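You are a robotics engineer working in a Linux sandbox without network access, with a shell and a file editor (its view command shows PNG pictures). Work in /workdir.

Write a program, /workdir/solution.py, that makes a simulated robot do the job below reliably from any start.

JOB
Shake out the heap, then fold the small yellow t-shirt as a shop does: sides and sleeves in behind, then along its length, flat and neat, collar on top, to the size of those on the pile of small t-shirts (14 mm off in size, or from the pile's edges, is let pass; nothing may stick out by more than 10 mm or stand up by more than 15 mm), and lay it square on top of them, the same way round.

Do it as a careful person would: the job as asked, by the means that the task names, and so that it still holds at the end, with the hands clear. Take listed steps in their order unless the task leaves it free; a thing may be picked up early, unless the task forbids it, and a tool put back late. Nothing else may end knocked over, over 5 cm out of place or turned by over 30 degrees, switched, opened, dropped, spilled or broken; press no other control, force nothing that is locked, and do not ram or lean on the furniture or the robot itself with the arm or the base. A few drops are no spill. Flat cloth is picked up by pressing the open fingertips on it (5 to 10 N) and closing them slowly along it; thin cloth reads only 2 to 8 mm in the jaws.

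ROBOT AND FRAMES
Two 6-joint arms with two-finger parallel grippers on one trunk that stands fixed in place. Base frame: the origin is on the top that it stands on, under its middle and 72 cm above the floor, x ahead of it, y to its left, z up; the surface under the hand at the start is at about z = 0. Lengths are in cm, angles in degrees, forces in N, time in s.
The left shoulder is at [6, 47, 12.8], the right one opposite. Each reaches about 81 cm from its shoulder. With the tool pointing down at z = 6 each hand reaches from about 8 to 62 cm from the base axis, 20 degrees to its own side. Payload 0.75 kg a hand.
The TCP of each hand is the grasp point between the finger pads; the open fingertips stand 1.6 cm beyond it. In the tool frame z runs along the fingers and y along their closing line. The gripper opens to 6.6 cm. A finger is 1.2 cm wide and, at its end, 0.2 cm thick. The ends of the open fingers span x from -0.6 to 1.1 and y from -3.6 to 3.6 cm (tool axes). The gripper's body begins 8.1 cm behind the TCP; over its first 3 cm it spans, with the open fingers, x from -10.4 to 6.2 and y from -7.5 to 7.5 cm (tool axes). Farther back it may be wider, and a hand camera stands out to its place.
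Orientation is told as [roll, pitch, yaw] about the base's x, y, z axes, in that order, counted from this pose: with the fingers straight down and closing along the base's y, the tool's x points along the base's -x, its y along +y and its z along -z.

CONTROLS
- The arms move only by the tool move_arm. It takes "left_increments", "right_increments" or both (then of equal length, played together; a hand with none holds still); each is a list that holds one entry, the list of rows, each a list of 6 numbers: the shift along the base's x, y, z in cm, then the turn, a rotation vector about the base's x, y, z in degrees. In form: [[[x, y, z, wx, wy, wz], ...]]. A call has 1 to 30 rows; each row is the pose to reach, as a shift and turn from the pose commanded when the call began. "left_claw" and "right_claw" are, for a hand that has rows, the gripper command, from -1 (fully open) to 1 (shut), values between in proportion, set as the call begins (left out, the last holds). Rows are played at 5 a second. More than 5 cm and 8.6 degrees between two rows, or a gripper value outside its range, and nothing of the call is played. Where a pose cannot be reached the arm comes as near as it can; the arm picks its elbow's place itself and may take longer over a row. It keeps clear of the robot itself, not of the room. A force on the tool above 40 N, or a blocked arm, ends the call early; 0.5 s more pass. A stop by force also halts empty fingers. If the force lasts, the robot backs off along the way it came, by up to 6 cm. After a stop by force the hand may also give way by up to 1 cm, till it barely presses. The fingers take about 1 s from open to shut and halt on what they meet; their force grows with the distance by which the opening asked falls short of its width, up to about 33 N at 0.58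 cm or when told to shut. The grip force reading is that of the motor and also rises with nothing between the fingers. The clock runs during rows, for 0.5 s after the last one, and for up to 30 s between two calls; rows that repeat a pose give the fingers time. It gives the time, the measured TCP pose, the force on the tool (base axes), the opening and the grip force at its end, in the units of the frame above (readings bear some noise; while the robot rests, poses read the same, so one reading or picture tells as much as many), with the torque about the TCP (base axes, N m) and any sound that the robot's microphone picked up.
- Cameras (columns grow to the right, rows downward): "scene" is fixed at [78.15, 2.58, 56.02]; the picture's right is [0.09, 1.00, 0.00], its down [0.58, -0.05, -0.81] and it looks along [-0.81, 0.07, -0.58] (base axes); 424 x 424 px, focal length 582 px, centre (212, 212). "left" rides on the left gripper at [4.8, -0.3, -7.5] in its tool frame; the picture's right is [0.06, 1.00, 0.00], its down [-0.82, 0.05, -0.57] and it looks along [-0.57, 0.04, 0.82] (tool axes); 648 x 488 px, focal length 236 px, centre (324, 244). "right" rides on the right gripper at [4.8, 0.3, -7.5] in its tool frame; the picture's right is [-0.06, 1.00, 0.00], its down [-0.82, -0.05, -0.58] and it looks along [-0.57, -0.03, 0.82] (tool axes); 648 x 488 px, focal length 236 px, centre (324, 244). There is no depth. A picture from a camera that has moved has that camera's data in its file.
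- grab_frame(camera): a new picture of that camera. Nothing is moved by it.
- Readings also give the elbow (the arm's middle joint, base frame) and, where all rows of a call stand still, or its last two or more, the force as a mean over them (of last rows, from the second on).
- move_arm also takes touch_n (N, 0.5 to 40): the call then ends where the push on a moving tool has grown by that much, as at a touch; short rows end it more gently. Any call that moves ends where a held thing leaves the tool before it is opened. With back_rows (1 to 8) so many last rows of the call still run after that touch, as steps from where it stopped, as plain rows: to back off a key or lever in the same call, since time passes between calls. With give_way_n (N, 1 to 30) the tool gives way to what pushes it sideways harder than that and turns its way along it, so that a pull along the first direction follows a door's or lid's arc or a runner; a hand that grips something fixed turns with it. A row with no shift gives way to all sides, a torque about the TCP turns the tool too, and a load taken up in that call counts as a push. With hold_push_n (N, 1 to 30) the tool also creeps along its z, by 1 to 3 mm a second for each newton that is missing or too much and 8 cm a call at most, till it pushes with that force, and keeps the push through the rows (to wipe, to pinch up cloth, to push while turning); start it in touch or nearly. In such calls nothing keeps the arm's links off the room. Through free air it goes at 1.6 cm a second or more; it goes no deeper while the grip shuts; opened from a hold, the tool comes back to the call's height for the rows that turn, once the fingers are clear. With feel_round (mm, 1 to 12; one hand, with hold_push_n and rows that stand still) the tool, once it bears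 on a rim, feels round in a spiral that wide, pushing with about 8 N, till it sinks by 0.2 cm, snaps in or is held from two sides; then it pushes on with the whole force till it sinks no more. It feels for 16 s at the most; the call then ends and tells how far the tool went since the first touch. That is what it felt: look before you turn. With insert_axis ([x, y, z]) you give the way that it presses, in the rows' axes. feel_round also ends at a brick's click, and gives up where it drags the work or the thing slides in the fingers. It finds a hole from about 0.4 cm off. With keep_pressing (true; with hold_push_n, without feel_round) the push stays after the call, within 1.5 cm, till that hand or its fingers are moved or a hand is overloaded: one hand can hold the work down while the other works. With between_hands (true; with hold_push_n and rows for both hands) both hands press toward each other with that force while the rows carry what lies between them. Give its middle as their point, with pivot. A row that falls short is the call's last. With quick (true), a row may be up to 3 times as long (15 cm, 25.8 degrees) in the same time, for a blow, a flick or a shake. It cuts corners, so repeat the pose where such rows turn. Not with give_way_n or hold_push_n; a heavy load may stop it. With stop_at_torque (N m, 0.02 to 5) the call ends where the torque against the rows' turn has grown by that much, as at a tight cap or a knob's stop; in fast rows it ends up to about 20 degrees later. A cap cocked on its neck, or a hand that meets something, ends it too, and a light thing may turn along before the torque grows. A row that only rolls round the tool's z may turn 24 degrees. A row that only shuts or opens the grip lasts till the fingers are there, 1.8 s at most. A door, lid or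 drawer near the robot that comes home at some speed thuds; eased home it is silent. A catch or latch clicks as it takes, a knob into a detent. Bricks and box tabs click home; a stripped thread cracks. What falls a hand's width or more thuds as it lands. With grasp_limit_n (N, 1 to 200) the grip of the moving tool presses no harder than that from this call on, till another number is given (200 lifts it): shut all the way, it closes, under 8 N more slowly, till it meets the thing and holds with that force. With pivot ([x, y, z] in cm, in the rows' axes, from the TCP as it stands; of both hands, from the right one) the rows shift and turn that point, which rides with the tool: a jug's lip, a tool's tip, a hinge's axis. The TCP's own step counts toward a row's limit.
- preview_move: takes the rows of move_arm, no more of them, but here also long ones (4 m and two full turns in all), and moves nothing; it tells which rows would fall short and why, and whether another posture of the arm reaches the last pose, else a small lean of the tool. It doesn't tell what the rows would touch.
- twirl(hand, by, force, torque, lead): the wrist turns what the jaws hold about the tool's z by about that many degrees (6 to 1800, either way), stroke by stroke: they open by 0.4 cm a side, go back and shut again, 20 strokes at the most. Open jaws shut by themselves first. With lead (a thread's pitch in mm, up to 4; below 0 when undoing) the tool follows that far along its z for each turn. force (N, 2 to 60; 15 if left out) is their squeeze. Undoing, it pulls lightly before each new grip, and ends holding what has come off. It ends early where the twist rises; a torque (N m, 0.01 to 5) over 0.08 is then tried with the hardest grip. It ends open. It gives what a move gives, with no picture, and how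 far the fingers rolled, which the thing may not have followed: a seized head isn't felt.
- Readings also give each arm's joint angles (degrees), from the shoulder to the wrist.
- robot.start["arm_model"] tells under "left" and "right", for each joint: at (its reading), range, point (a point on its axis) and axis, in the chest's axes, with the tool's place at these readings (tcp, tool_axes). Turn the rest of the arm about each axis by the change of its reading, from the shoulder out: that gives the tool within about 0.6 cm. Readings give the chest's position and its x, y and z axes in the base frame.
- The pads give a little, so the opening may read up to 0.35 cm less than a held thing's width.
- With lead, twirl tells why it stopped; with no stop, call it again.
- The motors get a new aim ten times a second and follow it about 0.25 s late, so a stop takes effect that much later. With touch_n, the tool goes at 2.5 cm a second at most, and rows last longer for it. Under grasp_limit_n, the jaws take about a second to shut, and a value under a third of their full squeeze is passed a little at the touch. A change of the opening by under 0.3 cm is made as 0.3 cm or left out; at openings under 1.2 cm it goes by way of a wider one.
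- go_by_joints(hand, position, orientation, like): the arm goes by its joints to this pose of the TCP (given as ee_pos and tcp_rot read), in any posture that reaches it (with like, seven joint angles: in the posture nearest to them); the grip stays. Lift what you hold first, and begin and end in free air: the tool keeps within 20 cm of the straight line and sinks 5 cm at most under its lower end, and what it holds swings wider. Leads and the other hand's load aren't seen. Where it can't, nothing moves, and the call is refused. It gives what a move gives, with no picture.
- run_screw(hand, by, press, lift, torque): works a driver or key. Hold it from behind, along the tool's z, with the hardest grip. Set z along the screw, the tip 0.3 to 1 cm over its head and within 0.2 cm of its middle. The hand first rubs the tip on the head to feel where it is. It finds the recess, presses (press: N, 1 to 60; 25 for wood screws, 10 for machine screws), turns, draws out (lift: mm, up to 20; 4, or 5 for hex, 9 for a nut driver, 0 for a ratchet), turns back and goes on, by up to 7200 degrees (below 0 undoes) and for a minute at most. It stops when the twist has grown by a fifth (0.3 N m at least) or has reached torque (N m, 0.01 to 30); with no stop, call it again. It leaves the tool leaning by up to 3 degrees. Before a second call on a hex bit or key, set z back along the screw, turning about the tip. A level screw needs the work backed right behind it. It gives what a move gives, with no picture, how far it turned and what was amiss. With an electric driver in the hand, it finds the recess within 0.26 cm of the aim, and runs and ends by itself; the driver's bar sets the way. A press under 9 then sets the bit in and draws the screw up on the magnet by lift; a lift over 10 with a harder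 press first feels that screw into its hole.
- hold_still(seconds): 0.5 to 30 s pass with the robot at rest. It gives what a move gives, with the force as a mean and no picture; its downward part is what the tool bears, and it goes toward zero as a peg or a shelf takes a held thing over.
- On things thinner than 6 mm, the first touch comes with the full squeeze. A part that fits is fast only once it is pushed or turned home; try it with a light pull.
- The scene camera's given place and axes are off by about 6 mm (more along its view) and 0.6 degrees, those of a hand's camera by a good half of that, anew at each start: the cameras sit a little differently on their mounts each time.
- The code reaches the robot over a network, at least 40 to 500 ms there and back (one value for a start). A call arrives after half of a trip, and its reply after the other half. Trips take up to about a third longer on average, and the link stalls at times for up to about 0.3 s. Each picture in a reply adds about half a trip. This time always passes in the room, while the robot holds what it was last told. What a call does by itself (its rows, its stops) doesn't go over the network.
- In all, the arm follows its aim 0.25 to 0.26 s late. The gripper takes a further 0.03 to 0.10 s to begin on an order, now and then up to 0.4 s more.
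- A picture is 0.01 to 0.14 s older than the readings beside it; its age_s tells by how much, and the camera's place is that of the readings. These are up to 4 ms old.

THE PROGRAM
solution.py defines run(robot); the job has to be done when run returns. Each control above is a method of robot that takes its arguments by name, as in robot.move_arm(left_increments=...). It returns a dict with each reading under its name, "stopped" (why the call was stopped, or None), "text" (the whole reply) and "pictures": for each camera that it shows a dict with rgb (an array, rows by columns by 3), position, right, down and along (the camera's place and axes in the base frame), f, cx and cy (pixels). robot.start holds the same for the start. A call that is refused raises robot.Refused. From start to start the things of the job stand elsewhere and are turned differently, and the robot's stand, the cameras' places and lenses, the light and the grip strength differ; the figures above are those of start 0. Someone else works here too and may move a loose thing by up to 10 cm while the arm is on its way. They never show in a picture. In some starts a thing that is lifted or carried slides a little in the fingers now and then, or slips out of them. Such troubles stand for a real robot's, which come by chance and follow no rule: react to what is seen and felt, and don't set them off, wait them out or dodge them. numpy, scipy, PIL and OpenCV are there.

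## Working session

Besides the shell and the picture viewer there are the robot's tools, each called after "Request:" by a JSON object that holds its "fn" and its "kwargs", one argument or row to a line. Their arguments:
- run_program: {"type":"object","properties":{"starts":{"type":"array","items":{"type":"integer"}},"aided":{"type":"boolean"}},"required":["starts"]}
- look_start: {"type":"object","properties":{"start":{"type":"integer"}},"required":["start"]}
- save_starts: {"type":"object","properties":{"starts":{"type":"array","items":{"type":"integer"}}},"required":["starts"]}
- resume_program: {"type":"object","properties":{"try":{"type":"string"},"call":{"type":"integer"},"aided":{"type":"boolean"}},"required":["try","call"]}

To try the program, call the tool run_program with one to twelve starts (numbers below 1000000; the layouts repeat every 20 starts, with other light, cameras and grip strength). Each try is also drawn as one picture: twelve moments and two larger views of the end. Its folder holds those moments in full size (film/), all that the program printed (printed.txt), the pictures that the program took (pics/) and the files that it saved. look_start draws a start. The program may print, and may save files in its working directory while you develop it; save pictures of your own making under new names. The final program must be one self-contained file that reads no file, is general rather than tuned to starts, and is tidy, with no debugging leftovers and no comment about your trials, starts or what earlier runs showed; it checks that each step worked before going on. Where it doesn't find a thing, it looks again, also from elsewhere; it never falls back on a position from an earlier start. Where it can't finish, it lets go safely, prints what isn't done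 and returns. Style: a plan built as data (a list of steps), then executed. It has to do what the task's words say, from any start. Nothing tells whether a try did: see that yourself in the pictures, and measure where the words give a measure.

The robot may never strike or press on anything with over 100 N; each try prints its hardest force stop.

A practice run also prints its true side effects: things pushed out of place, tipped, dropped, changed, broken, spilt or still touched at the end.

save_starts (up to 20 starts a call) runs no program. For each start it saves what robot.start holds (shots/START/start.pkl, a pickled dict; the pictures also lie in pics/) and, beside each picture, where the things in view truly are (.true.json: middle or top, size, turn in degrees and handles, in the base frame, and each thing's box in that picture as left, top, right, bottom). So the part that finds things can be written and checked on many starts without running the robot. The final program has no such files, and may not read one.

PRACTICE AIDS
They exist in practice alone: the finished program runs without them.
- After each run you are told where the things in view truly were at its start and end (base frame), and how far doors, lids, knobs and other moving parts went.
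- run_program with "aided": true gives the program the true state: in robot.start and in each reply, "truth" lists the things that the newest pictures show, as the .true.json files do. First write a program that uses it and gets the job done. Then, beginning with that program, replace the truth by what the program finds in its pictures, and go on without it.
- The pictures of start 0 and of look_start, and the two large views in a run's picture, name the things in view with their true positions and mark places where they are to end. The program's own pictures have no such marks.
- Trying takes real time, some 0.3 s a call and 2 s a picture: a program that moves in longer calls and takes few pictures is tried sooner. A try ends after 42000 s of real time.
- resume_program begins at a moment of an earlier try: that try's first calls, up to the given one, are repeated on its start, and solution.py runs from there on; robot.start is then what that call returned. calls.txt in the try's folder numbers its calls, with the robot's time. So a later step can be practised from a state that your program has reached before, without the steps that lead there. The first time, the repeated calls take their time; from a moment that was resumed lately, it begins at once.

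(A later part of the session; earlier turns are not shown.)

Request:
{"fn": "run_program", "kwargs": {
  "starts": [202,203,204,206,207,208,211,213,215,216,218,219],
  "aided": true
}}

```text
start 202: the program ran to its end; ended at 276 s after 141 calls; force stops 0; side effects: none; picture: runs/021_start202/film.png
truly, at the start (base frame, cm): small yellow t-shirt middle [35.2, 7.4, 2.1], its own corners (two of the hem, then the upper outer ends) [[25.3, 8.2, 0.2], [29.2, 4.8, 2.2], [33.6, -4.8, 0.3], [41.0, 15.5, 0.1]], the middle of its top edge [37.5, -1.5, 0.8], 26% lying open; folded white t-shirt middle [33.8, -41.1, 3.0], turned -75.0 degrees; folded pink t-shirt middle [34.1, -41.3, 1.0], turned -77.0 degrees
truly, at the end (base frame, cm): small yellow t-shirt middle [34.5, -39.5, 5.5], its own corners (two of the hem, then the upper outer ends) [[40.3, -36.3, 4.6], [40.8, -43.6, 4.5], [38.1, -38.4, 4.8], [37.4, -35.9, 6.1]], the middle of its top edge [43.3, -36.5, 4.5], 29% lying open; folded white t-shirt middle [35.7, -39.0, 3.0], turned -72.0 degrees
truly, parts that move: lowest towel arm turns from 0 (shut) to 122 (open) degrees: 42 at the start, 42 to 42 on the way, 42 at the end; top towel arm turns from 0 (shut) to 122 (open) degrees: 12 at the start, 12 to 12 on the way, 12 at the end
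The shirt lies folded on the pile.

start 203: the program ran to its end; ended at 345 s after 177 calls; force stops 0; side effects: none; picture: runs/021_start203/film.png
truly, at the start (base frame, cm): small yellow t-shirt middle [35.6, 7.0, 2.1], its own corners (two of the hem, then the upper outer ends) [[40.4, -1.7, 0.2], [41.1, 3.5, 2.2], [46.6, 12.5, 0.3], [25.6, 7.3, 0.1]], the middle of its top edge [41.7, 13.8, 0.8], 27% lying open; folded white t-shirt middle [28.0, -32.2, 3.0], turned -97.0 degrees; folded pink t-shirt middle [28.3, -32.5, 1.0], turned -99.0 degrees; top towel arm middle [71.7, 31.3, 35.0], turned to 12.0 degrees (shut 0.0, open 122.0)
truly, at the end (base frame, cm): small yellow t-shirt middle [26.9, -30.2, 5.5], its own corners (two of the hem, then the upper outer ends) [[34.2, -29.9, 5.0], [29.7, -35.9, 4.7], [29.8, -34.4, 5.0], [30.0, -29.2, 5.4]], the middle of its top edge [36.3, -31.6, 4.3], 28% lying open; folded white t-shirt middle [27.8, -31.0, 3.0], turned -112.0 degrees; folded pink t-shirt middle [28.2, -30.8, 1.0], turned -112.0 degrees
truly, parts that move: top towel arm turns from 0 (shut) to 122 (open) degrees: 12 at the start, 12 to 12 on the way, 12 at the end; lowest towel arm turns from 0 (shut) to 122 (open) degrees: 42 at the start, 42 to 42 on the way, 42 at the end; second towel arm turns from 0 (shut) to 122 (open) degrees: 77 at the start, 77 to 77 on the way, 77 at the end
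Not done: the folded shirt stands up by 16 mm

start 204: the program ran to its end; ended at 310 s after 179 calls; force stops 0; side effects: none; picture: runs/021_start204/film.png
truly, at the start (base frame, cm): small yellow t-shirt middle [40.7, 2.1, 2.1], its own corners (two of the hem, then the upper outer ends) [[49.9, -1.6, 0.2], [47.2, 2.8, 2.2], [45.9, 13.3, 0.3], [32.8, -3.9, 0.1]], the middle of its top edge [41.2, 11.3, 0.8], 26% lying open; folded white t-shirt middle [27.2, -47.7, 3.0], turned -84.0 degrees; folded pink t-shirt middle [27.5, -47.9, 1.0], turned -85.0 degrees
truly, at the end (base frame, cm): small yellow t-shirt middle [27.6, -47.6, 5.4], its own corners (two of the hem, then the upper outer ends) [[34.3, -44.6, 4.7], [33.4, -50.7, 4.6], [29.5, -48.4, 5.2], [31.8, -46.3, 5.1]], the middle of its top edge [37.0, -47.2, 4.2], 29% lying open
truly, parts that move: top towel arm turns from 0 (shut) to 122 (open) degrees: 12 at the start, 12 to 12 on the way, 12 at the end; lowest towel arm turns from 0 (shut) to 122 (open) degrees: 42 at the start, 42 to 42 on the way, 42 at the end
Not done: the folded shirt is 20 mm off in size and is 15 mm off the pile's edge and sticks out by 11 mm

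start 206: the program ran to its end; ended at 310 s after 166 calls; force stops 0; side effects: none; picture: runs/021_start206/film.png
truly, at the start (base frame, cm): small yellow t-shirt middle [35.8, 7.2, 2.1], its own corners (two of the hem, then the upper outer ends) [[45.7, 6.8, 0.2], [41.7, 10.0, 2.2], [36.9, 19.5, 0.3], [30.3, -1.1, 0.1]], the middle of its top edge [33.2, 16.0, 0.8], 26% lying open; folded white t-shirt middle [30.0, -31.6, 3.0], turned -59.0 degrees; folded pink t-shirt middle [30.4, -31.6, 1.0], turned -60.0 degrees
truly, at the end (base frame, cm): small yellow t-shirt middle [28.1, -31.8, 5.5], its own corners (two of the hem, then the upper outer ends) [[33.0, -27.0, 5.1], [33.1, -32.7, 5.5], [32.1, -30.3, 4.7], [31.3, -28.3, 5.1]], the middle of its top edge [36.3, -27.6, 4.3], 29% lying open; folded white t-shirt middle [28.9, -31.7, 3.0], turned -60.0 degrees; folded pink t-shirt middle [28.8, -31.7, 1.0], turned -60.0 degrees
truly, parts that move: lowest towel arm turns from 0 (shut) to 122 (open) degrees: 42 at the start, 42 to 42 on the way, 42 at the end; top towel arm turns from 0 (shut) to 122 (open) degrees: 12 at the start, 12 to 12 on the way, 12 at the end; second towel arm turns from 0 (shut) to 122 (open) degrees: 77 at the start, 77 to 77 on the way, 77 at the end
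The shirt lies folded on the pile.

start 207: the program ran to its end; ended at 282 s after 166 calls; force stops 1, the hardest at 40 N; side effects: none; picture: runs/021_start207/film.png
truly, at the start (base frame, cm): small yellow t-shirt middle [35.6, 7.0, 2.1], its own corners (two of the hem, then the upper outer ends) [[40.2, -1.8, 0.2], [41.0, 3.4, 2.2], [46.7, 12.2, 0.3], [25.6, 7.5, 0.1]], the middle of its top edge [41.8, 13.7, 0.8], 27% lying open; folded white t-shirt middle [25.7, -41.2, 3.0], turned -72.0 degrees; folded pink t-shirt middle [26.1, -41.4, 1.0], turned -74.0 degrees; top towel arm middle [71.7, 31.3, 35.0], turned to 12.0 degrees (shut 0.0, open 122.0)
truly, at the end (base frame, cm): small yellow t-shirt middle [28.0, -40.2, 5.5], its own corners (two of the hem, then the upper outer ends) [[34.3, -33.9, 4.3], [33.0, -42.8, 5.2], [33.1, -39.8, 4.4], [31.8, -38.2, 4.6]], the middle of its top edge [36.0, -36.5, 4.4], 29% lying open; folded white t-shirt middle [28.5, -40.3, 3.0], turned -76.0 degrees; top towel arm middle [71.7, 31.3, 35.0], turned to 12.0 degrees (shut 0.0, open 122.0)
truly, parts that move: top towel arm turns from 0 (shut) to 122 (open) degrees: 12 at the start, 12 to 12 on the way, 12 at the end; lowest towel arm turns from 0 (shut) to 122 (open) degrees: 42 at the start, 42 to 42 on the way, 42 at the end; second towel arm turns from 0 (shut) to 122 (open) degrees: 77 at the start, 77 to 77 on the way, 77 at the end
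Could not slide the pile to where both hands reach it: stopped in row 16 (right hand): the force on the tool passed its limit at 40 N (the readings are from after the stop); the commanded pose is now the measured one
The shirt lies folded on the pile.

start 208: the program ran to its end; ended at 948 s after 580 calls; force stops 0; side effects: none; picture: runs/021_start208/film.png
truly, at the start (base frame, cm): small yellow t-shirt middle [35.2, 7.3, 2.1], its own corners (two of the hem, then the upper outer ends) [[26.0, 3.6, 0.2], [31.0, 2.3, 2.2], [39.2, -4.4, 0.3], [36.8, 17.1, 0.1]], the middle of its top edge [41.2, 0.3, 0.8], 27% lying open; folded white t-shirt middle [30.1, -40.9, 3.0], turned -78.0 degrees; glass cloth middle [74.2, 21.5, 16.1], its own corners [[80.5, 31.3, 5.9], [66.7, 13.7, 5.7], [67.9, 12.6, 6.0], [82.0, 29.5, 6.0]], 13% lying open; folded pink t-shirt middle [30.5, -41.1, 1.0], turned -79.0 degrees; lowest towel arm middle [76.5, 24.4, 26.0], turned to 42.0 degrees (shut 0.0, open 122.0)
truly, at the end (base frame, cm): small yellow t-shirt middle [30.9, -38.7, 5.5], its own corners (two of the hem, then the upper outer ends) [[34.6, -31.1, 4.8], [37.4, -40.4, 4.9], [35.4, -38.6, 4.6], [34.4, -37.9, 5.5]], the middle of its top edge [40.6, -38.9, 4.3], 29% lying open; folded white t-shirt middle [32.2, -38.8, 3.0], turned -86.0 degrees
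truly, parts that move: lowest towel arm turns from 0 (shut) to 122 (open) degrees: 42 at the start, 42 to 42 on the way, 42 at the end; second towel arm turns from 0 (shut) to 122 (open) degrees: 77 at the start, 77 to 77 on the way, 77 at the end; top towel arm turns from 0 (shut) to 122 (open) degrees: 12 at the start, 12 to 12 on the way, 12 at the end
Could not fold the other side and its sleeve in behind: the shirt does not lie flat with its sides in
Could not shake the shirt out and lay it face up: the shirt is no longer where it was seen
Could not pat the shirt flat and neat: the folded shirt is 17 mm off in size
Could not shake the shirt out and lay it face up: the way is blocked
Not done: the folded shirt stands up by 17 mm

start 211: the program ran to its end; ended at 264 s after 139 calls; force stops 0; side effects: none; picture: runs/021_start211/film.png
truly, at the start (base frame, cm): small yellow t-shirt middle [35.3, 7.4, 2.1], its own corners (two of the hem, then the upper outer ends) [[25.7, 10.1, 0.2], [28.9, 6.0, 2.2], [31.3, -4.2, 0.3], [42.5, 14.3, 0.1]], the middle of its top edge [35.8, -1.7, 0.8], 27% lying open; folded white t-shirt middle [36.9, -30.6, 3.0], turned -96.0 degrees; folded pink t-shirt middle [37.1, -30.9, 1.0], turned -97.0 degrees; top towel arm middle [71.7, 31.3, 35.0], turned to 12.0 degrees (shut 0.0, open 122.0)
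truly, at the end (base frame, cm): small yellow t-shirt middle [35.9, -29.8, 5.3], its own corners (two of the hem, then the upper outer ends) [[43.3, -28.0, 4.8], [41.4, -35.6, 4.4], [38.7, -32.2, 5.0], [40.4, -28.7, 5.1]], the middle of its top edge [45.3, -30.4, 4.2], 30% lying open; folded white t-shirt middle [36.8, -30.3, 3.0], turned -98.0 degrees; folded pink t-shirt middle [37.3, -30.1, 1.0], turned -100.0 degrees
truly, parts that move: top towel arm turns from 0 (shut) to 122 (open) degrees: 12 at the start, 12 to 12 on the way, 12 at the end; lowest towel arm turns from 0 (shut) to 122 (open) degrees: 42 at the start, 42 to 42 on the way, 42 at the end
The shirt lies folded on the pile.

start 213: the program ran to its end; ended at 249 s after 152 calls; force stops 0; side effects: none; picture: runs/021_start213/film.png
truly, at the start (base frame, cm): small yellow t-shirt middle [35.5, 7.0, 2.1], its own corners (two of the hem, then the upper outer ends) [[38.2, -2.5, 0.2], [40.1, 2.3, 2.2], [47.5, 9.8, 0.3], [25.9, 9.6, 0.1]], the middle of its top edge [43.0, 12.2, 0.8], 27% lying open; folded white t-shirt middle [36.2, -42.6, 3.0], turned -97.0 degrees; folded pink t-shirt middle [36.5, -42.9, 1.0], turned -98.0 degrees; glass cloth middle [74.2, 21.5, 16.1], its own corners [[80.5, 31.3, 5.9], [66.7, 13.7, 5.7], [67.9, 12.6, 6.0], [82.0, 29.5, 6.0]], 13% lying open; lowest towel arm middle [76.5, 24.4, 26.0], turned to 42.0 degrees (shut 0.0, open 122.0)
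truly, at the end (base frame, cm): small yellow t-shirt middle [37.5, -41.8, 5.4], its own corners (two of the hem, then the upper outer ends) [[41.6, -35.8, 5.5], [44.5, -47.1, 4.2], [39.6, -40.3, 5.8], [40.3, -39.8, 4.5]], the middle of its top edge [46.6, -43.4, 4.3], 29% lying open; top towel arm middle [71.7, 31.3, 35.0], turned to 12.0 degrees (shut 0.0, open 122.0)
truly, parts that move: lowest towel arm turns from 0 (shut) to 122 (open) degrees: 42 at the start, 42 to 42 on the way, 42 at the end; top towel arm turns from 0 (shut) to 122 (open) degrees: 12 at the start, 12 to 12 on the way, 12 at the end
The shirt lies folded on the pile.

start 215: the program ran to its end; ended at 1073 s after 583 calls; force stops 0; side effects: none; picture: runs/021_start215/film.png
truly, at the start (base frame, cm): small yellow t-shirt middle [35.7, 7.2, 2.1], its own corners (two of the hem, then the upper outer ends) [[45.2, 4.1, 0.2], [42.2, 8.3, 2.2], [40.0, 18.7, 0.3], [28.3, 0.5, 0.1]], the middle of its top edge [35.6, 16.3, 0.8], 26% lying open; folded white t-shirt middle [29.2, -41.0, 3.0], turned -91.0 degrees; folded pink t-shirt middle [29.5, -41.3, 1.0], turned -92.0 degrees; glass cloth middle [74.2, 21.5, 16.1], its own corners [[80.5, 31.3, 5.9], [66.7, 13.7, 5.7], [67.9, 12.6, 6.0], [82.0, 29.5, 6.0]], 13% lying open; lowest towel arm middle [76.5, 24.4, 26.0], turned to 42.0 degrees (shut 0.0, open 122.0)
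truly, at the end (base frame, cm): small yellow t-shirt middle [28.2, -40.0, 5.5], its own corners (two of the hem, then the upper outer ends) [[34.5, -36.3, 4.7], [33.3, -42.9, 5.0], [31.0, -39.3, 4.9], [31.4, -37.6, 5.2]], the middle of its top edge [37.0, -40.5, 4.5], 28% lying open; folded white t-shirt middle [29.1, -39.6, 3.0], turned -90.0 degrees; folded pink t-shirt middle [29.3, -39.4, 1.0], turned -91.0 degrees
truly, parts that move: lowest towel arm turns from 0 (shut) to 122 (open) degrees: 42 at the start, 42 to 42 on the way, 42 at the end; second towel arm turns from 0 (shut) to 122 (open) degrees: 77 at the start, 77 to 77 on the way, 77 at the end; top towel arm turns from 0 (shut) to 122 (open) degrees: 12 at the start, 12 to 12 on the way, 12 at the end
Could not shake the shirt out and lay it face up: stopped in row 7 (left hand): the held thing left the tool; the commanded pose is now the measured one
Could not pat the shirt flat and neat: the folded shirt is 15 mm off in size and sticks out by 11 mm
Could not shake the shirt out and lay it face up: the way is blocked
Could not pat the shirt flat and neat: the folded shirt is 20 mm off in size and sticks out by 14 mm
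The shirt lies folded on the pile.

start 216: the program ran to its end; ended at 289 s after 159 calls; force stops 0; side effects: none; picture: runs/021_start216/film.png
truly, at the start (base frame, cm): small yellow t-shirt middle [35.6, 7.0, 2.1], its own corners (two of the hem, then the upper outer ends) [[40.6, -1.6, 0.2], [41.2, 3.6, 2.2], [46.5, 12.7, 0.3], [25.6, 7.1, 0.1]], the middle of its top edge [41.6, 13.9, 0.8], 27% lying open; folded white t-shirt middle [33.6, -31.3, 3.0], turned -121.0 degrees; folded pink t-shirt middle [33.7, -31.7, 1.0], turned -123.0 degrees; top towel arm middle [71.7, 31.3, 35.0], turned to 12.0 degrees (shut 0.0, open 122.0); glass cloth middle [74.2, 21.5, 16.1], its own corners [[80.5, 31.3, 5.9], [66.7, 13.7, 5.7], [67.9, 12.6, 6.0], [82.0, 29.5, 6.0]], 13% lying open; lowest towel arm middle [76.5, 24.4, 26.0], turned to 42.0 degrees (shut 0.0, open 122.0)
truly, at the end (base frame, cm): small yellow t-shirt middle [32.4, -31.7, 5.4], its own corners (two of the hem, then the upper outer ends) [[40.4, -29.6, 4.3], [36.3, -38.6, 4.9], [35.6, -31.7, 4.8], [35.1, -34.2, 5.6]], the middle of its top edge [39.3, -37.8, 4.4], 30% lying open; folded white t-shirt middle [33.4, -31.7, 3.0], turned -121.0 degrees; folded pink t-shirt middle [33.8, -31.8, 1.0], turned -123.0 degrees
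truly, parts that move: top towel arm turns from 0 (shut) to 122 (open) degrees: 12 at the start, 12 to 12 on the way, 12 at the end; lowest towel arm turns from 0 (shut) to 122 (open) degrees: 42 at the start, 42 to 42 on the way, 42 at the end
The shirt lies folded on the pile.

start 218: the program ran to its end; ended at 228 s after 139 calls; force stops 0; side effects: none; picture: runs/021_start218/film.png
truly, at the start (base frame, cm): small yellow t-shirt middle [35.2, 7.4, 2.1], its own corners (two of the hem, then the upper outer ends) [[25.3, 7.5, 0.2], [29.4, 4.3, 2.2], [34.5, -4.9, 0.3], [40.4, 15.9, 0.1]], the middle of its top edge [38.1, -1.3, 0.8], 27% lying open; folded white t-shirt middle [34.7, -31.8, 3.0], turned -89.0 degrees; folded pink t-shirt middle [35.1, -32.0, 1.0], turned -90.0 degrees; top towel arm middle [71.7, 31.3, 35.0], turned to 12.0 degrees (shut 0.0, open 122.0)
truly, at the end (base frame, cm): small yellow t-shirt middle [34.4, -30.7, 5.4], its own corners (two of the hem, then the upper outer ends) [[40.1, -26.5, 4.8], [40.2, -33.5, 5.3], [39.5, -30.3, 5.1], [38.6, -28.4, 4.6]], the middle of its top edge [43.6, -33.1, 4.3], 30% lying open; folded white t-shirt middle [34.9, -31.0, 3.0], turned -98.0 degrees; folded pink t-shirt middle [35.5, -30.8, 1.0], turned -99.0 degrees
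truly, parts that move: top towel arm turns from 0 (shut) to 122 (open) degrees: 12 at the start, 12 to 12 on the way, 12 at the end; lowest towel arm turns from 0 (shut) to 122 (open) degrees: 42 at the start, 42 to 42 on the way, 42 at the end
The shirt lies folded on the pile.

start 219: the program ran to its end; ended at 726 s after 417 calls; force stops 0; side effects: none; picture: runs/021_start219/film.png
truly, at the start (base frame, cm): small yellow t-shirt middle [35.6, 7.6, 2.1], its own corners (two of the hem, then the upper outer ends) [[36.9, 17.4, 0.2], [33.3, 13.7, 2.2], [23.5, 9.8, 0.3], [43.4, 1.4, 0.1]], the middle of its top edge [26.6, 5.8, 0.8], 26% lying open; folded white t-shirt middle [29.1, -35.2, 3.0], turned -74.0 degrees; folded pink t-shirt middle [29.5, -35.4, 1.0], turned -75.0 degrees; glass cloth middle [74.2, 21.5, 16.1], its own corners [[80.5, 31.3, 5.9], [66.7, 13.7, 5.7], [67.9, 12.6, 6.0], [82.0, 29.5, 6.0]], 13% lying open
truly, at the end (base frame, cm): small yellow t-shirt middle [28.2, -34.7, 5.5], its own corners (two of the hem, then the upper outer ends) [[33.8, -29.5, 4.6], [34.6, -36.2, 4.4], [30.0, -32.4, 4.6], [33.7, -33.9, 5.4]], the middle of its top edge [37.4, -34.0, 4.3], 28% lying open; folded white t-shirt middle [28.8, -35.0, 3.0], turned -78.0 degrees; folded pink t-shirt middle [29.1, -35.0, 1.0], turned -80.0 degrees; top towel arm middle [71.7, 31.3, 35.0], turned to 12.0 degrees (shut 0.0, open 122.0)
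truly, parts that move: second towel arm turns from 0 (shut) to 122 (open) degrees: 77 at the start, 77 to 77 on the way, 77 at the end; top towel arm turns from 0 (shut) to 122 (open) degrees: 12 at the start, 12 to 12 on the way, 12 at the end; lowest towel arm turns from 0 (shut) to 122 (open) degrees: 42 at the start, 42 to 42 on the way, 42 at the end
Could not pat the shirt flat and neat: the folded shirt sticks out by 11 mm
The shirt lies folded on the pile.
```

```bash
cd /workdir; for s in 202 203 204 206 207 208 211 213 215 216 218 219; do echo "== $s"; grep '>>' runs/021_start$s/trace.txt | grep 'box\|setback\|trim\|folded length' | cut -c1-260; done
```

```text
== 202
  >> folded length 0.0 34.6 15.5
  >> box [[-0.3, 0.2, 0.4, 0.3], [-0.6, -0.2, 0.1, -0.6]] [0.9 0.6 0.4 1.5] [6.6 7.5] 0 top 7.5 []
  >> box [[-0.3, 0.2, 0.3, 0.4], [-0.6, -0.2, 0.1, -0.6]] [0.8 0.6 0.4 1.5] [6.7 7.5] 1 top 7.5 []
== 203
  >> folded length 0.2 34.7 14.9
  >> box [[0.7, -0.7, 0.4, 0.4], [-0.3, -0.9, 0.0, -0.6]] [1.2 0.9 0.4 1.8] [6.8 7.8] 5 top 7.8 ['stands up by 18 mm']
  >> box [[0.9, -0.6, 0.4, 0.7], [-0.1, -0.9, 0.1, -0.5]] [1.1 0.9 0.4 1.5] [6.7 7.5] 5 top 7.6 []
  >> box [[0.7, -0.6, 0.5, 0.7], [-0.3, -1.0, 0.3, -0.5]] [1.3 1.  0.4 1.6] [6.7 7.6] 6 top 7.6 ['stands up by 16 mm']
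== 204
  >> folded length 0.3 34.5 15.3
  >> box [[-0.3, 0.6, 0.2, 0.6], [-1.2, 0.2, -0.1, -0.1]] [0.9 1.2 0.6 1.5] [6.5 7.5] 2 top 7.5 []
  >> box [[-0.8, 0.7, 0.2, 0.7], [-1.5, -0.5, -0.2, 0.0]] [2.  1.5 1.1 1.5] [6.5 7.5] 1 top 7.5 ['is 20 mm off in size', "is 15 mm off the pile's edge", 'sticks out by 11 mm']
== 206
  >> folded length 0.2 34.7 15.2
  >> box [[0.8, -0.8, 0.2, 0.6], [0.1, -0.9, -0.2, -0.1]] [0.8 0.9 0.6 1.3] [6.4 7.3] 1 top 7.3 []
  >> box [[0.8, -0.8, 0.3, 0.6], [0.0, -1.0, -0.0, -0.2]] [1.  1.  0.7 1.4] [6.6 7.4] 1 top 7.3 []
== 207
  >> setback slide the stopped in row 16 (right hand): the force on the tool passed its limit at 40 N (the readings are from after the stop); the commanded pose is now the measured one
  >> folded length 0.1 34.7 15.5
  >> box [[0.9, -0.3, 0.0, 0.8], [0.3, -0.5, -0.4, -0.4]] [0.8 0.9 0.5 1.3] [6.3 7.3] 2 top 7.5 []
  >> box [[0.8, -0.2, 0.3, 0.8], [0.1, -0.5, -0.1, -0.5]] [1.  0.8 0.5 1.5] [6.5 7.5] 1 top 7.6 []
== 208
  >> setback fold the  the shirt does not lie flat with its sides in
  >> setback shake the the shirt is no longer where it was seen
  >> folded length -0.1 34.7 15.5
  >> box [[1.0, 0.8, 0.2, 0.5], [0.1, 0.4, -0.2, -0.4]] [1.8 1.  0.7 1.3] [6.5 7.3] 3 top 7.5 ['is 18 mm off in size']
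  >> box [[0.9, 0.8, 0.3, 0.6], [0.0, 0.4, -0.2, -0.3]] [1.7 0.9 0.7 1.1] [6.5 7.1] 3 top 7.6 ['is 17 mm off in size']
  >> trim 16.02 0.12
  >> setback pat the s the folded shirt is 17 mm off in size
  >> setback shake the the way is blocked
  >> folded length 0.1 34.7 15.3
  >> box [[0.3, -0.3, 0.7, 0.5], [-0.3, -0.8, 0.3, -0.5]] [1.1 0.8 0.4 1.6] [6.7 7.6] 3 top 7.6 ['stands up by 16 mm']
  >> box [[0.3, -0.2, 0.6, 0.5], [-0.3, -0.8, 0.3, -0.3]] [1.1 0.8 0.4 1.5] [6.5 7.5] 3 top 7.4 []
  >> box [[0.2, -0.4, 0.6, 0.3], [-0.4, -0.8, 0.3, -0.3]] [1.2 0.8 0.5 1.7] [6.8 7.7] 3 top 7.5 ['stands up by 17 mm']
== 211
  >> folded length -0.1 34.7 16.0
  >> box [[0.3, 0.2, 0.5, 0.3], [-0.1, -0.1, 0.2, -0.3]] [0.8 0.5 0.3 1.2] [6.6 7.2] 1 top 7.3 []
  >> box [[0.3, 0.0, 0.5, 0.3], [-0.2, -0.2, 0.2, -0.4]] [0.8 0.5 0.4 1.3] [6.7 7.3] 2 top 7.3 []
== 213
  >> folded length 0.3 34.8 15.5
  >> box [[-0.1, 0.7, 0.1, 0.4], [-0.9, 0.4, -0.1, -0.4]] [0.6 0.9 0.7 1.2] [6.3 7.2] 1 top 7.4 []
  >> box [[-0.1, 0.5, 0.2, 0.5], [-0.9, 0.2, -0.1, -0.3]] [0.7 0.9 0.7 1.1] [6.3 7.1] 2 top 7.4 []
== 215
  >> setback shake the stopped in row 7 (left hand): the held thing left the tool; the commanded pose is now the measured one
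  >> folded length 0.1 34.9 15.4
  >> box [[0.5, 1.0, -0.1, 0.5], [-0.5, 0.6, -0.3, -0.5]] [1.5 1.  0.8 1.1] [6.3 7.1] 2 top 7.3 ['is 15 mm off in size']
  >> box [[0.7, 0.9, 0.0, 0.6], [-0.5, 0.5, -0.3, -0.4]] [1.5 0.9 1.1 1. ] [6.2 7. ] 1 top 7.1 ['is 15 mm off in size', 'sticks out by 11 mm']
  >> trim 15.59 0.05
  >> setback pat the s the folded shirt is 15 mm off in size and sticks out by 11 mm
  >> setback shake the the way is blocked
  >> folded length 0.0 34.9 15.0
  >> box [[0.7, 1.3, -0.1, 0.8], [-0.9, 0.4, -0.3, -0.1]] [2.  1.3 1.3 1.2] [6.4 7.2] 4 top 7.3 ['is 20 mm off in size', 'sticks out by 13 mm']
  >> box [[0.8, 1.2, 0.1, 0.9], [-0.9, 0.3, -0.3, 0.1]] [2.  1.2 1.4 1.2] [6.3 7.2] 3 top 7.3 ['is 20 mm off in size', 'sticks out by 14 mm']
  >> trim 15.0 -0.0
  >> setback pat the s the folded shirt is 20 mm off in size and sticks out by 14 mm
  >> folded length 0.1 34.7 15.3
  >> box [[0.2, 0.7, 0.3, 0.1], [-1.0, 0.2, -0.1, -0.8]] [0.9 1.  1.  1.3] [6.6 7.3] 1 top 7.5 []
  >> box [[-0.1, 0.8, 0.5, 0.1], [-1.1, 0.3, 0.0, -0.8]] [0.8 1.1 0.8 1.3] [6.5 7.3] 2 top 7.5 []
== 216
  >> folded length -0.3 34.8 16.0
  >> box [[0.2, 0.8, 0.4, 0.1], [-0.4, 0.3, 0.1, -0.6]] [1.  0.8 0.5 1. ] [6.5 7. ] 1 top 7.1 []
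  >> box [[0.3, 0.7, 0.5, 0.2], [-0.4, 0.2, 0.2, -0.6]] [0.9 0.7 0.6 1.1] [6.5 7.1] 2 top 7.3 []
== 218
  >> folded length 0.3 34.7 15.5
  >> box [[0.1, 0.3, 0.2, 0.6], [-0.3, -0.3, -0.1, 0.1]] [0.8 0.6 0.7 1.1] [6.5 7.1] 1 top 7.2 []
  >> box [[0.2, 0.1, 0.3, 0.8], [-0.3, -0.4, -0.0, 0.1]] [1.  0.8 0.6 1.2] [6.5 7.2] 2 top 7.3 []
== 219
  >> folded length 0.2 34.7 15.3
  >> box [[1.1, -0.0, -0.1, 0.9], [-0.1, -0.2, -0.5, 0.0]] [1.  1.1 1.1 1.1] [6.4 7.1] 0 top 7.3 ['sticks out by 11 mm']
  >> box [[1.1, 0.0, -0.1, 0.9], [-0.1, -0.2, -0.4, 0.1]] [1.1 1.1 1.1 0.9] [6.2 6.9] 1 top 7.2 ['sticks out by 11 mm']
  >> trim 15.75 0.08
  >> setback pat the s the folded shirt sticks out by 11 mm
  >> folded length -0.0 34.9 14.8
  >> box [[0.1, -0.2, -0.2, 0.7], [-0.5, -0.6, -0.4, -0.0]] [1.1 0.7 0.5 1.1] [6.6 7.1] 1 top 7.3 []
  >> box [[-0.0, -0.2, -0.0, 0.9], [-0.6, -0.6, -0.3, -0.1]] [1.1 0.9 0.5 1. ] [6.5 7. ] 1 top 7.3 []
```

```bash
cd /workdir; cat dev/t55.py; cat dev/mk.py; cat dev/t64.py
```

```text
"""top view of each laying (last measure of neaten) in the true pile frame"""
from show import *
ims=[];labs=[]; Z=5.5; rows=[]
G=list(groups(sys.argv[1]))
for i,(name,n,who,E,err,said) in enumerate(G):
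    if 'neaten/measure' in who and not (i+1<len(G) and 'neaten/measure' in G[i+1][2] and G[i+1][0]==name):
        P=pile_of(E[0]); v=view_of(E[0],err); s=14
        im=crop(v,P.frame,Z,12.5,s); c=lambda a,d:(int((12.5-a)*s),int((12.5+d)*s))
        cv2.rectangle(im,c(8.15,-8.9),c(-8.15,8.9),(255,0,0),1); cv2.rectangle(im,c(9.55,-10.3),c(-9.55,10.3),(0,0,255),1)
        t=E[0]['things']['small yellow t-shirt']
        for k,p in enumerate(t['own_corners']+[t['neck']]):
            a,d=P.frame.place(np.array(p)); cv2.circle(im,c(a,d),4,[(255,0,0),(0,160,0),(0,0,255),(255,0,255),(0,0,0)][k],-1)
        for p in t['corners']:
            a,d=P.frame.place(np.array(p)); cv2.drawMarker(im,c(a,d),(255,255,255),0,8)
        ims.append(im); labs.append(f'{name}#{v.n}')
mont(ims,'/workdir/view/a.jpg',5,350,labs)
"""collects surveys (with truth) of the given runs into small pickles: dev/set/RUN.pk = [(n, who, [look entries], err, what was done before)]"""
from show import *
import pickle,glob,os
os.makedirs('/workdir/dev/set',exist_ok=True)
for pat in sys.argv[1:]:
  for run in sorted(glob.glob(f'/workdir/runs/{pat}*')):
    run=run.split('/')[-1]
    try: log=load(run); err=errors_of(log)
    except Exception as x: print(run,x); continue
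    G=[]; T={}; said=''; pile0=None; moves=[]; held=False; prev=None
    for e in log:
        for t in (e.get('reply') or {}).get('truth') or []:
            if t['name'] in T and 'centre' in t and 'push' not in e.get('who','') and ('white' in t['name'] or 'yellow' in t['name'] and not held):
                d=norm(np.subtract(t['centre'],T[t['name']]['centre']))
                if d>1: moves.append((e['n'],e['who'][-25:],t['name'][:12],round(d,1)))
            T[t['name']]=t
        if 'hold_push_n' in e.get('args',{}): held=True
        if e['what']=='say' and e['text'].split()[0] in('did','setback','folded'): said=e['text']
        if e['what']=='grab_frame':
            e['things']=dict(T)
            if G and G[-1][1]==e['who'] and ('survey' not in e['who'] or G[-1][2][-1]['n']==e['n']-1): G[-1][2].append(e)
            else: G.append((e['n'],e['who'],[e],err,said))
    pickle.dump(G,open(f'/workdir/dev/set/{run}.pk','wb')); print(run,len(G),moves)
from show import *
def hmap(views, frame):
    places = sheet((-12, 12), (-12, 12), CELL / 2)
    grid = frame.point(places) + STACK_HEIGHT * UP
    lights = [view.sample(view.light, grid) for view in views]
    grains = [np.uint8(np.clip(128 + 1200 * (blur(light, 1) - blur(light, 6)), 0, 255)) for light in lights]
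    slants = [(places - frame.place(view.place)) / (view.place[2] - STACK_HEIGHT) for view in views]
    flow = cv2.DISOpticalFlow_create(cv2.DISOPTICAL_FLOW_PRESET_MEDIUM)
    rises = [CELL / 2 * dot(flow.calc(grains[0], grain, None), parallax) / dot(parallax, parallax) for grain, parallax in zip(grains, slants - slants[0]) if norm(parallax).min() > 0.15]
    inside = shrunk(views[0].sample(views[0].yellow, grid) > 0.5, 3)
    return (STACK_HEIGHT + np.median(rises, 0))*inside
ims=[];labs=[]; G=list(groups(sys.argv[1]))
for i,(name,n,who,E,err,said) in enumerate(G):
    if 'neaten/measure' in who and not (i+1<len(G) and 'neaten/measure' in G[i+1][2] and G[i+1][0]==name):
        P=pile_of(E[0]); H=hmap([view_of(e,err) for e in E],P.frame)[:,::-1]
        im=cv2.applyColorMap(np.uint8(np.clip((H-5)/3*255,0,255)),cv2.COLORMAP_TURBO); im[H==0]=0
        ims.append(im); labs.append(f"{name} {E[0]['things']['small yellow t-shirt']['top_z']}")
mont(ims,'/workdir/view/a.jpg',6,260,labs)
```

```bash
cd /workdir/dev; export OMP_NUM_THREADS=1; python3 mk.py 021 2>&1 | cut -c1-200; python3 t55.py 021; cp ../view/a.jpg ../view/b.jpg; python3 t64.py 021
```

```text
021_start202 21 [(78, 'fetch_pile/slide_pile/go', 'folded white', np.float64(23.1)), (123, 'return_pile/slide_pile/go', 'folded white', np.float64(21.6))]
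021_start203 23 [(91, 'fetch_pile/slide_pile/go', 'folded white', np.float64(15.9)), (98, 'fetch_pile/slide_pile/go', 'folded white', np.float64(2.2)), (161, 'return_pile/slide_pile/go', 'folded white
021_start204 25 [(104, 'fetch_pile/slide_pile/go', 'folded white', np.float64(28.0)), (111, 'fetch_pile/slide_pile/go', 'folded white', np.float64(7.3)), (156, 'return_pile/slide_pile/go', 'folded whi
021_start206 23 [(91, 'fetch_pile/slide_pile/go', 'folded white', np.float64(12.6)), (98, 'fetch_pile/slide_pile/go', 'folded white', np.float64(4.8)), (143, 'return_pile/slide_pile/go', 'folded white
021_start207 23 [(91, 'fetch_pile/slide_pile/go', 'folded white', np.float64(17.3)), (98, 'fetch_pile/slide_pile/go', 'folded white', np.float64(8.4)), (143, 'return_pile/slide_pile/go', 'folded white
021_start208 85 [(176, 'fetch_pile/slide_pile/go', 'folded white', np.float64(22.1)), (252, '_pile_aside/slide_pile/go', 'folded white', np.float64(13.0)), (499, 'fetch_pile/slide_pile/go', 'folded wh
021_start211 21 [(78, 'fetch_pile/slide_pile/go', 'folded white', np.float64(15.0)), (123, 'return_pile/slide_pile/go', 'folded white', np.float64(14.7))]
021_start213 23 [(91, 'fetch_pile/slide_pile/go', 'folded white', np.float64(26.3)), (136, 'return_pile/slide_pile/go', 'folded white', np.float64(25.5))]
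021_start215 83 [(139, 'fetch_pile/slide_pile/go', 'folded white', np.float64(24.1)), (146, 'fetch_pile/slide_pile/go', 'folded white', np.float64(2.5)), (222, '_pile_aside/slide_pile/go', 'folded whi
021_start216 23 [(91, 'fetch_pile/slide_pile/go', 'folded white', np.float64(16.8)), (136, 'return_pile/slide_pile/go', 'folded white', np.float64(4.6)), (143, 'return_pile/slide_pile/go', 'folded whi
021_start218 21 [(78, 'fetch_pile/slide_pile/go', 'folded white', np.float64(16.5)), (123, 'return_pile/slide_pile/go', 'folded white', np.float64(15.8))]
021_start219 62 [(104, 'fetch_pile/slide_pile/go', 'folded white', np.float64(16.3)), (111, 'fetch_pile/slide_pile/go', 'folded white', np.float64(3.6)), (187, '_pile_aside/slide_pile/go', 'folded whi
```

View /workdir/view/b.jpg

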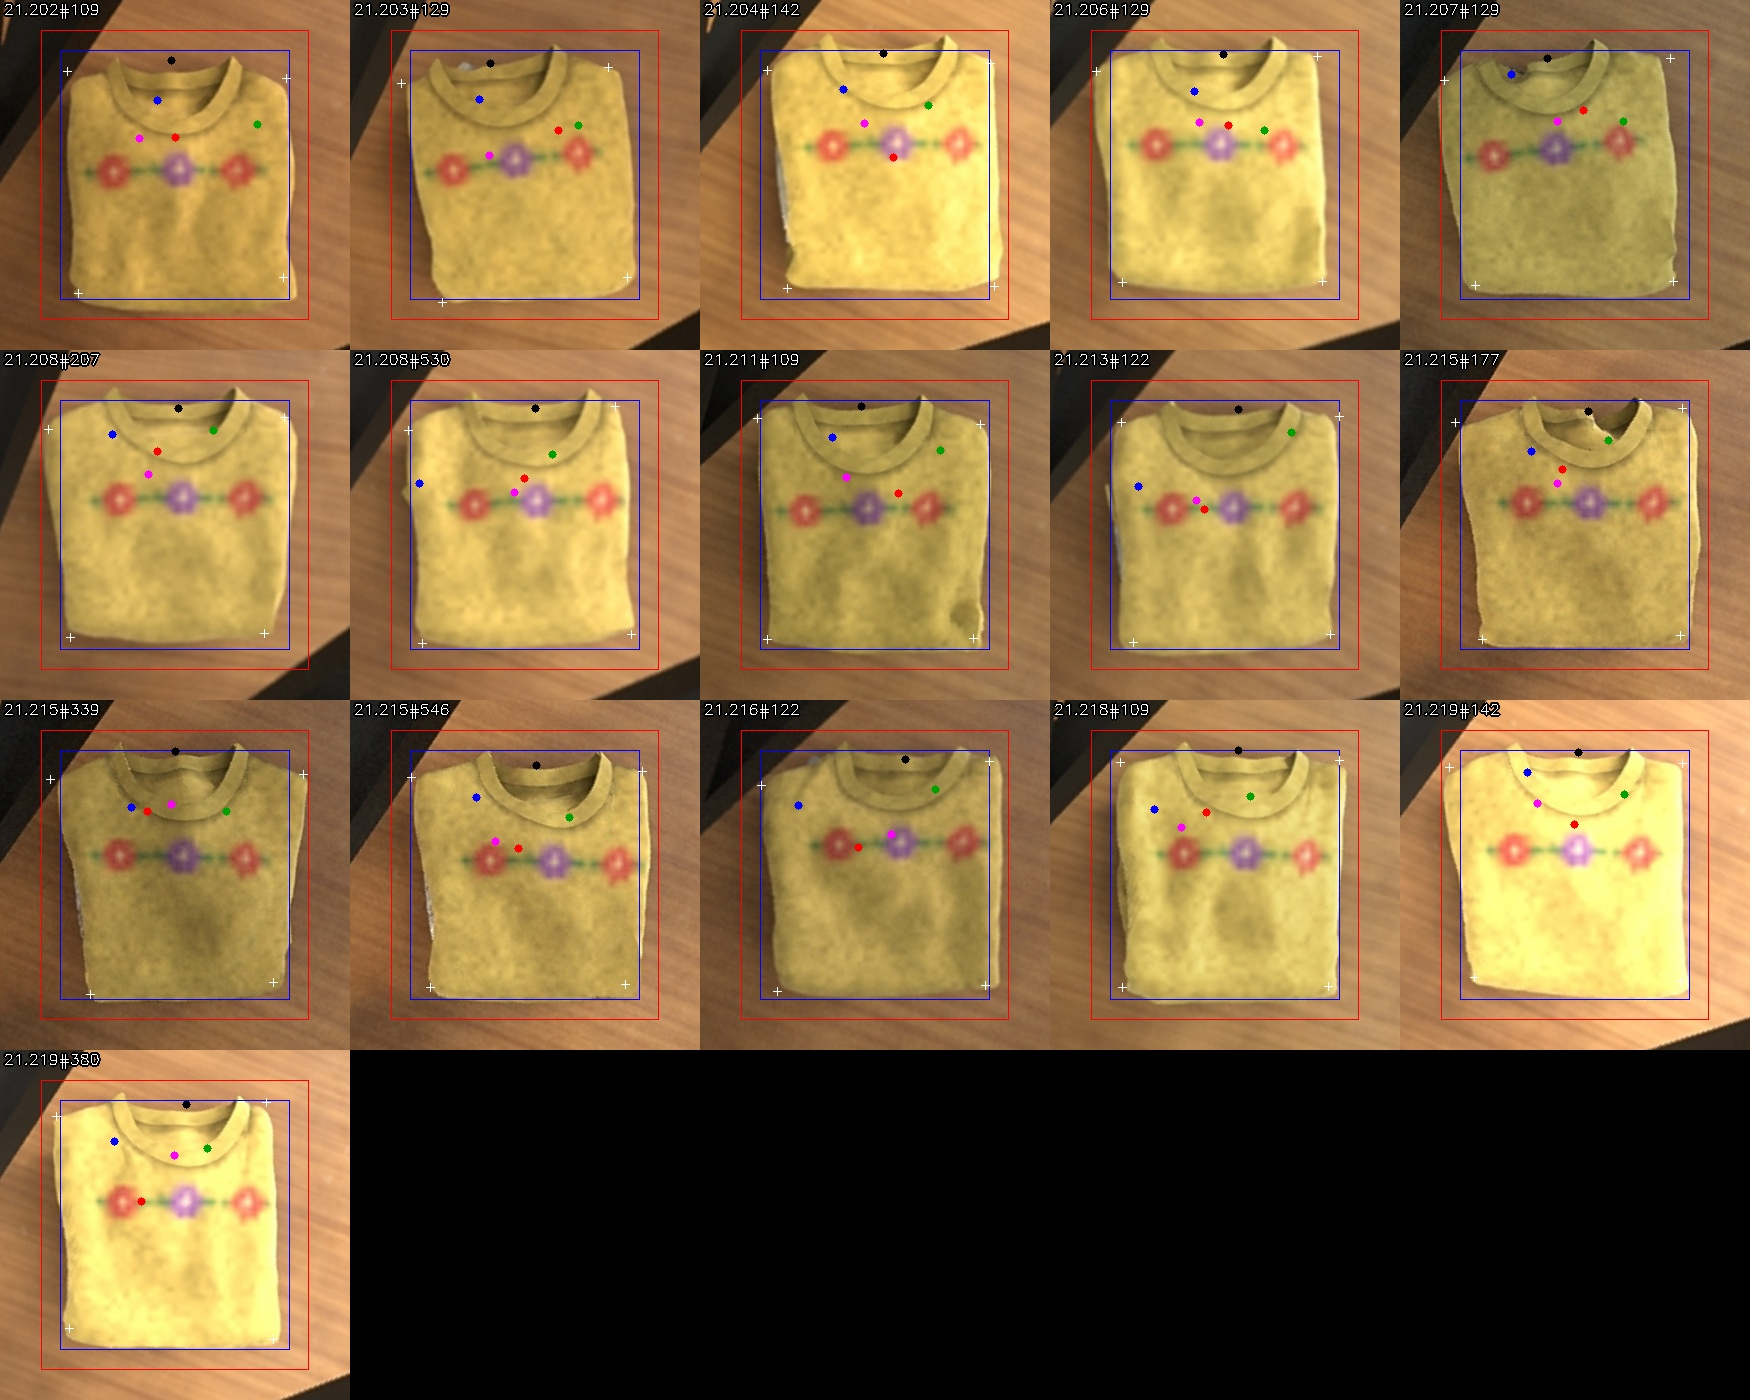

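View /workdir/view/a.jpg

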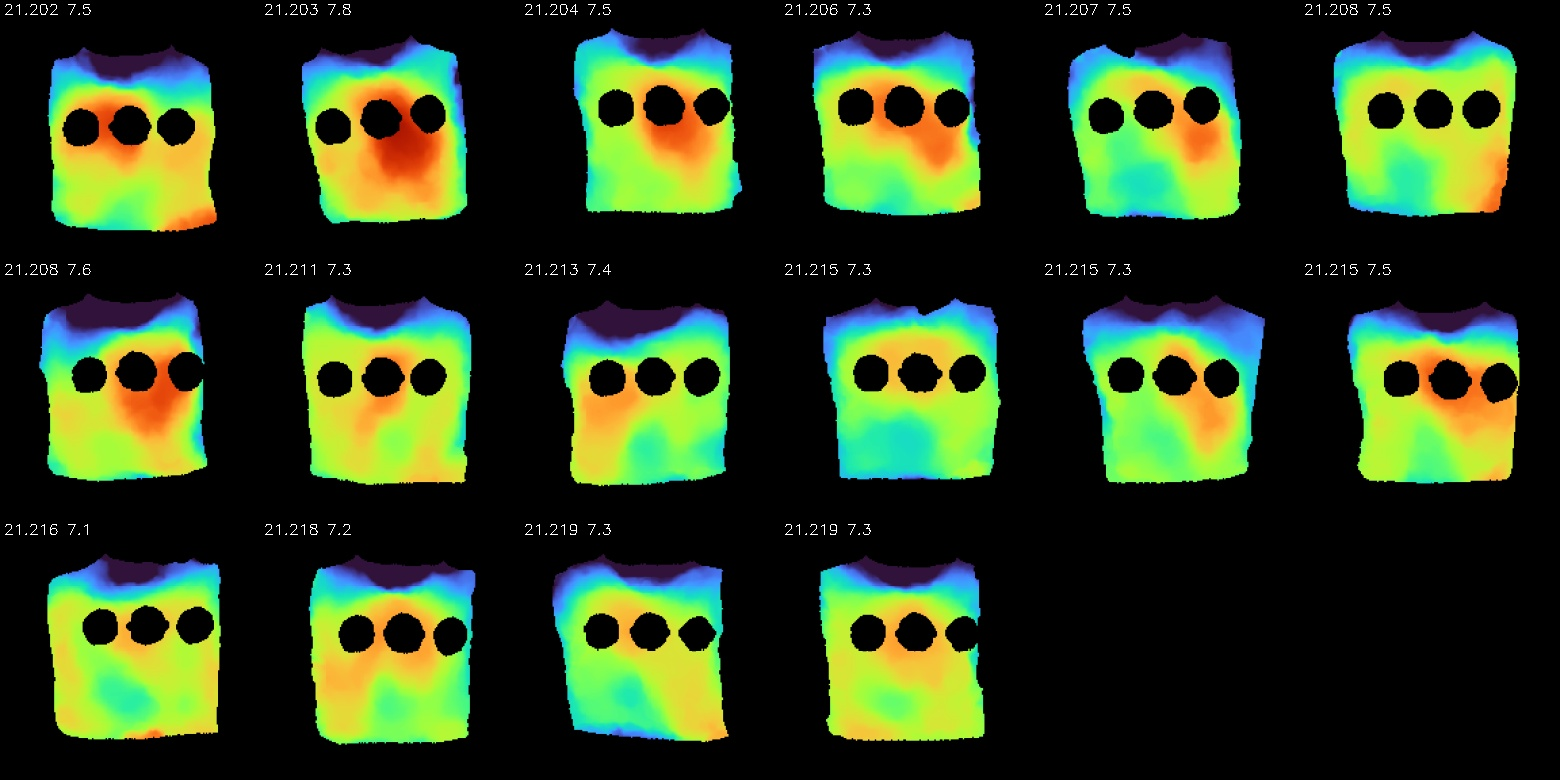

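```bash
cd /workdir/dev; export OMP_NUM_THREADS=1; cat show.py; grep '>>' ../runs/021_start204/trace.txt | tail -12 | cut -c1-250; ls ../runs | tr '\n' ' '
```

```text
from core import *; from rec import load; from mont import mont
import ast, sys
def rd(last,h):
    a=Arms.__new__(Arms); a.state=last; return a.reading(h) if h in HANDS else None
def errors_of(log):
    t=[e['text'] for e in log if e['what']=='say' and e['text'].startswith('cal')]
    return {'table':{c:View('scene',p).table_colour for c,p in log[0]['reply']['pictures'].items()},**{k:np.array(v) for k,v in ast.literal_eval(t[-1][t[-1].rindex('{'):]).items()}}
def view_of(e,err):
    c,p=next(iter(e['reply']['pictures'].items())); v=View(c,p,rd(e['last'],c),e['last'].get(c+'_finger_gap'),err['table'][c]); v.correct(err[c]); v.n=e['n']; v.who=e['who']
    v.truth=next((t for t in e['reply'].get('truth') or [] if 'yellow' in t['name']),None); return v
def looks(log,who=''): return [e for e in log if e['what']=='grab_frame' and who in e['who']]
def top(v,c=(32,4),half=28,s=7,z=0.3):
    X,Y=np.meshgrid(c[0]+half-np.arange(2*half*s)/s,c[1]+half-np.arange(2*half*s)/s,indexing='ij')
    im=np.ascontiguousarray(v.sample(v.rgb[...,::-1],np.stack([X,Y,0*X+z],-1)).astype(np.uint8))
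    px=lambda p:(int(round((c[1]+half-p[1])*s)),int(round((c[0]+half-p[0])*s)))
    if getattr(v,'truth',None):
        for p,col in zip(v.truth['own_corners']+[v.truth['neck']],[(0,0,255),(255,0,0),(0,160,0),(255,0,255),(0,0,0)]): cv2.circle(im,px(v.spots(v.pixels(np.array(p)),z)),2,col,-1)
    return im,px
def draw(C,M=None,c=(32,4),half=28,s=7,ends=True):
    ims=[top(v,c,half,s,C.z) for v in C.views[-2:]]; px=ims[0][1]
    X,Y=np.meshgrid(c[0]+half-np.arange(2*half*s)/s,c[1]+half-np.arange(2*half*s)/s,indexing='ij'); G=np.stack([X,Y,0*X+C.z],-1)
    W=[v.sample(v.open_pixels(),G)*1e6/(1+norm(G-v.place))+1e-9 for v in C.views[-2:]]
    im=np.ascontiguousarray(np.where((W[0]>=W[-1])[...,None],ims[0][0],ims[-1][0]))
    if M is not None:
        for p,w in zip(M.frame.point(M.PLACES)[::2],M.support[::2]): cv2.circle(im,px(p),1,(0,255,0) if w>.6 else (0,0,255),-1)
    if ends:
        for e in C.loose_ends():
            cv2.line(im,px(e.point),px(e.point+2*e.inward),(255,0,0),1); cv2.putText(im,f'{e.worth*10:.0f}',px(e.point-2*e.inward),0,.4,(255,255,255),1)
    return im
def surveys(log,who='survey'):
    err=errors_of(log); L=looks(log,who); out=[]
    for e in L:
        if out and out[-1][-1].n==e['n']-1: out[-1].append(view_of(e,err))
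        else: out.append([view_of(e,err)])
    return out
if __name__=='__main__':
    who,cam,cols=sys.argv[1],sys.argv[2],int(sys.argv[3]); ims=[];labs=[]
    for run in sys.argv[4:]:
        log=load(run); err=errors_of(log)
        for e in looks(log,who):
            if cam not in e['args']['camera']: continue
            v=view_of(e,err); ims.append(top(v)[0]); labs.append(f"{run[9:]} #{v.n}")
    mont(ims,'/workdir/view/a.jpg',cols,min(392,1900//cols),labs)
import pickle,glob
def groups(pat):
    for f in sorted(glob.glob(f'/workdir/dev/set/{pat}*.pk')):
        for n,who,E,err,said in pickle.load(open(f,'rb')): yield f.split('/')[-1][:-3].replace('_start','.')[1:],n,who,E,err,said
def pile_of(e):
    t=e['things']['folded white t-shirt']; return Box(at(t['centre']),wrap(t['yaw']+90),16.3,17.8)
def crop(v,F,z,half=14,s=10,image=None):
    a,d=np.meshgrid(half-np.arange(2*half*s)/s,-half+np.arange(2*half*s)/s); G=F.point(np.stack([a,d],-1))+z*UP
    return np.ascontiguousarray(np.clip(v.sample(v.rgb[...,::-1] if image is None else image,G),0,255).astype(np.uint8))
  >> pinched [0.62, 0.74] {'left': (np.float64(-75.94905711212283), 10), 'right': (np.float64(-75.94905711212283), -28)} 11.7
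  >> laid [([-0.1, 0.1, -0.4], 0.62), ([-0.4, 0.1, -0.1], 0.74)]
  >> laid [([-0.1, 0.1, 0.6], 0.61), ([-0.3, -0.2, 0.5], 0.74)]
  >> laid [([0.2, 0.1, -0.1], 0.61), ([0.0, -0.1, 0.3], 0.74)]
  >> folded length 0.3 34.5 15.3
  >> box [[-0.3, 0.6, 0.2, 0.6], [-1.2, 0.2, -0.1, -0.1]] [0.9 1.2 0.6 1.5] [6.5 7.5] 2 top 7.5 []
  >> pile [ 31.1 -17. ] 25 [([30.2, -17.0], 25), ([30.4, -17.3], 24)]
  >> push right [ 31.6 -27.9] -20 arc [3.0, 11.25, -45.0, 0.0]
  >> pile [ 30.8 -27.6] -15 [([29.7, -27.4], -16), ([29.7, -27.5], -17)]
  >> push right [ 29.1 -47.4] 5 arc [3.0, 20.0, 20.0, 0.0]
  >> pile [ 29.2 -46.9] 4 [([28.2, -46.9], 3), ([28.1, -46.7], 3)]
  >> box [[-0.8, 0.7, 0.2, 0.7], [-1.5, -0.5, -0.2, 0.0]] [2.  1.5 1.1 1.5] [6.5 7.5] 1 top 7.5 ['is 20 mm off in size', "is 15 mm off the pile's edge", 'sticks out by 11 mm']
003_start0 004_start0 004_start17 004_start19 004_start2 004_start5 004_start7 005_start0 005_start1 005_start10 005_start12 005_start15 005_start17 005_start2 005_start3 005_start4 005_start5 005_start6 005_start9 006_start0 006_start1 006_start10 006_start12 006_start15 006_start17 006_start2 006_start3 006_start4 006_start5 006_start6 006_start9 007_start12 008_start0 009_start0 009_start1 009_start10 009_start12 009_start15 009_start17 009_start2 009_start3 009_start4 009_start5 009_start6 009_start9 010_start0 010_start1 010_start10 010_start12 010_start15 010_start17 010_start2 010_start3 010_start4 010_start5 010_start6 010_start9 011_start11 011_start13 011_start18 011_start20 011_start21 011_start22 011_start24 011_start25 011_start29 011_start30 011_start37 011_start8 012_start40 012_start41 012_start42 012_start43 012_start44 012_start45 012_start48 012_start49 012_start50 012_start53 012_start54 012_start58 013_start60 013_start61 013_start62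 013_start65 013_start66 013_start67 013_start68 013_start69 013_start70 013_start71 013_start77 013_start78 014_start80 014_start83 014_start84 014_start85 014_start89 014_start91 014_start92 014_start93 014_start94 014_start95 014_start96 014_start99 015_start100 015_start103 015_start104 015_start105 015_start109 015_start111 015_start112 015_start113 015_start114 015_start115 015_start116 015_start119 016_start120 016_start121 016_start122 016_start123 016_start124 016_start125 016_start126 016_start127 016_start129 016_start132 016_start133 016_start134 017_start128 017_start130 017_start131 017_start135 017_start136 017_start137 017_start138 017_start141 017_start142 017_start145 017_start148 017_start149 018_start150 018_start151 018_start152 018_start153 018_start154 018_start155 018_start156 018_start157 018_start158 018_start159 018_start160 018_start161 019_start162 019_start163 019_start164 019_start165 019_start166 019_start167 019_start168 019_start169 019_start174 019_start177 019_start180 019_start181 020_start182 020_start183 020_start184 020_start185 020_start186 020_start187 020_start188 020_start189 020_start190 020_start193 020_start197 020_start201 021_start202 021_start203 021_start204 021_start206 021_start207 021_start208 021_start211 021_start213 021_start215 021_start216 021_start218 021_start219 
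```

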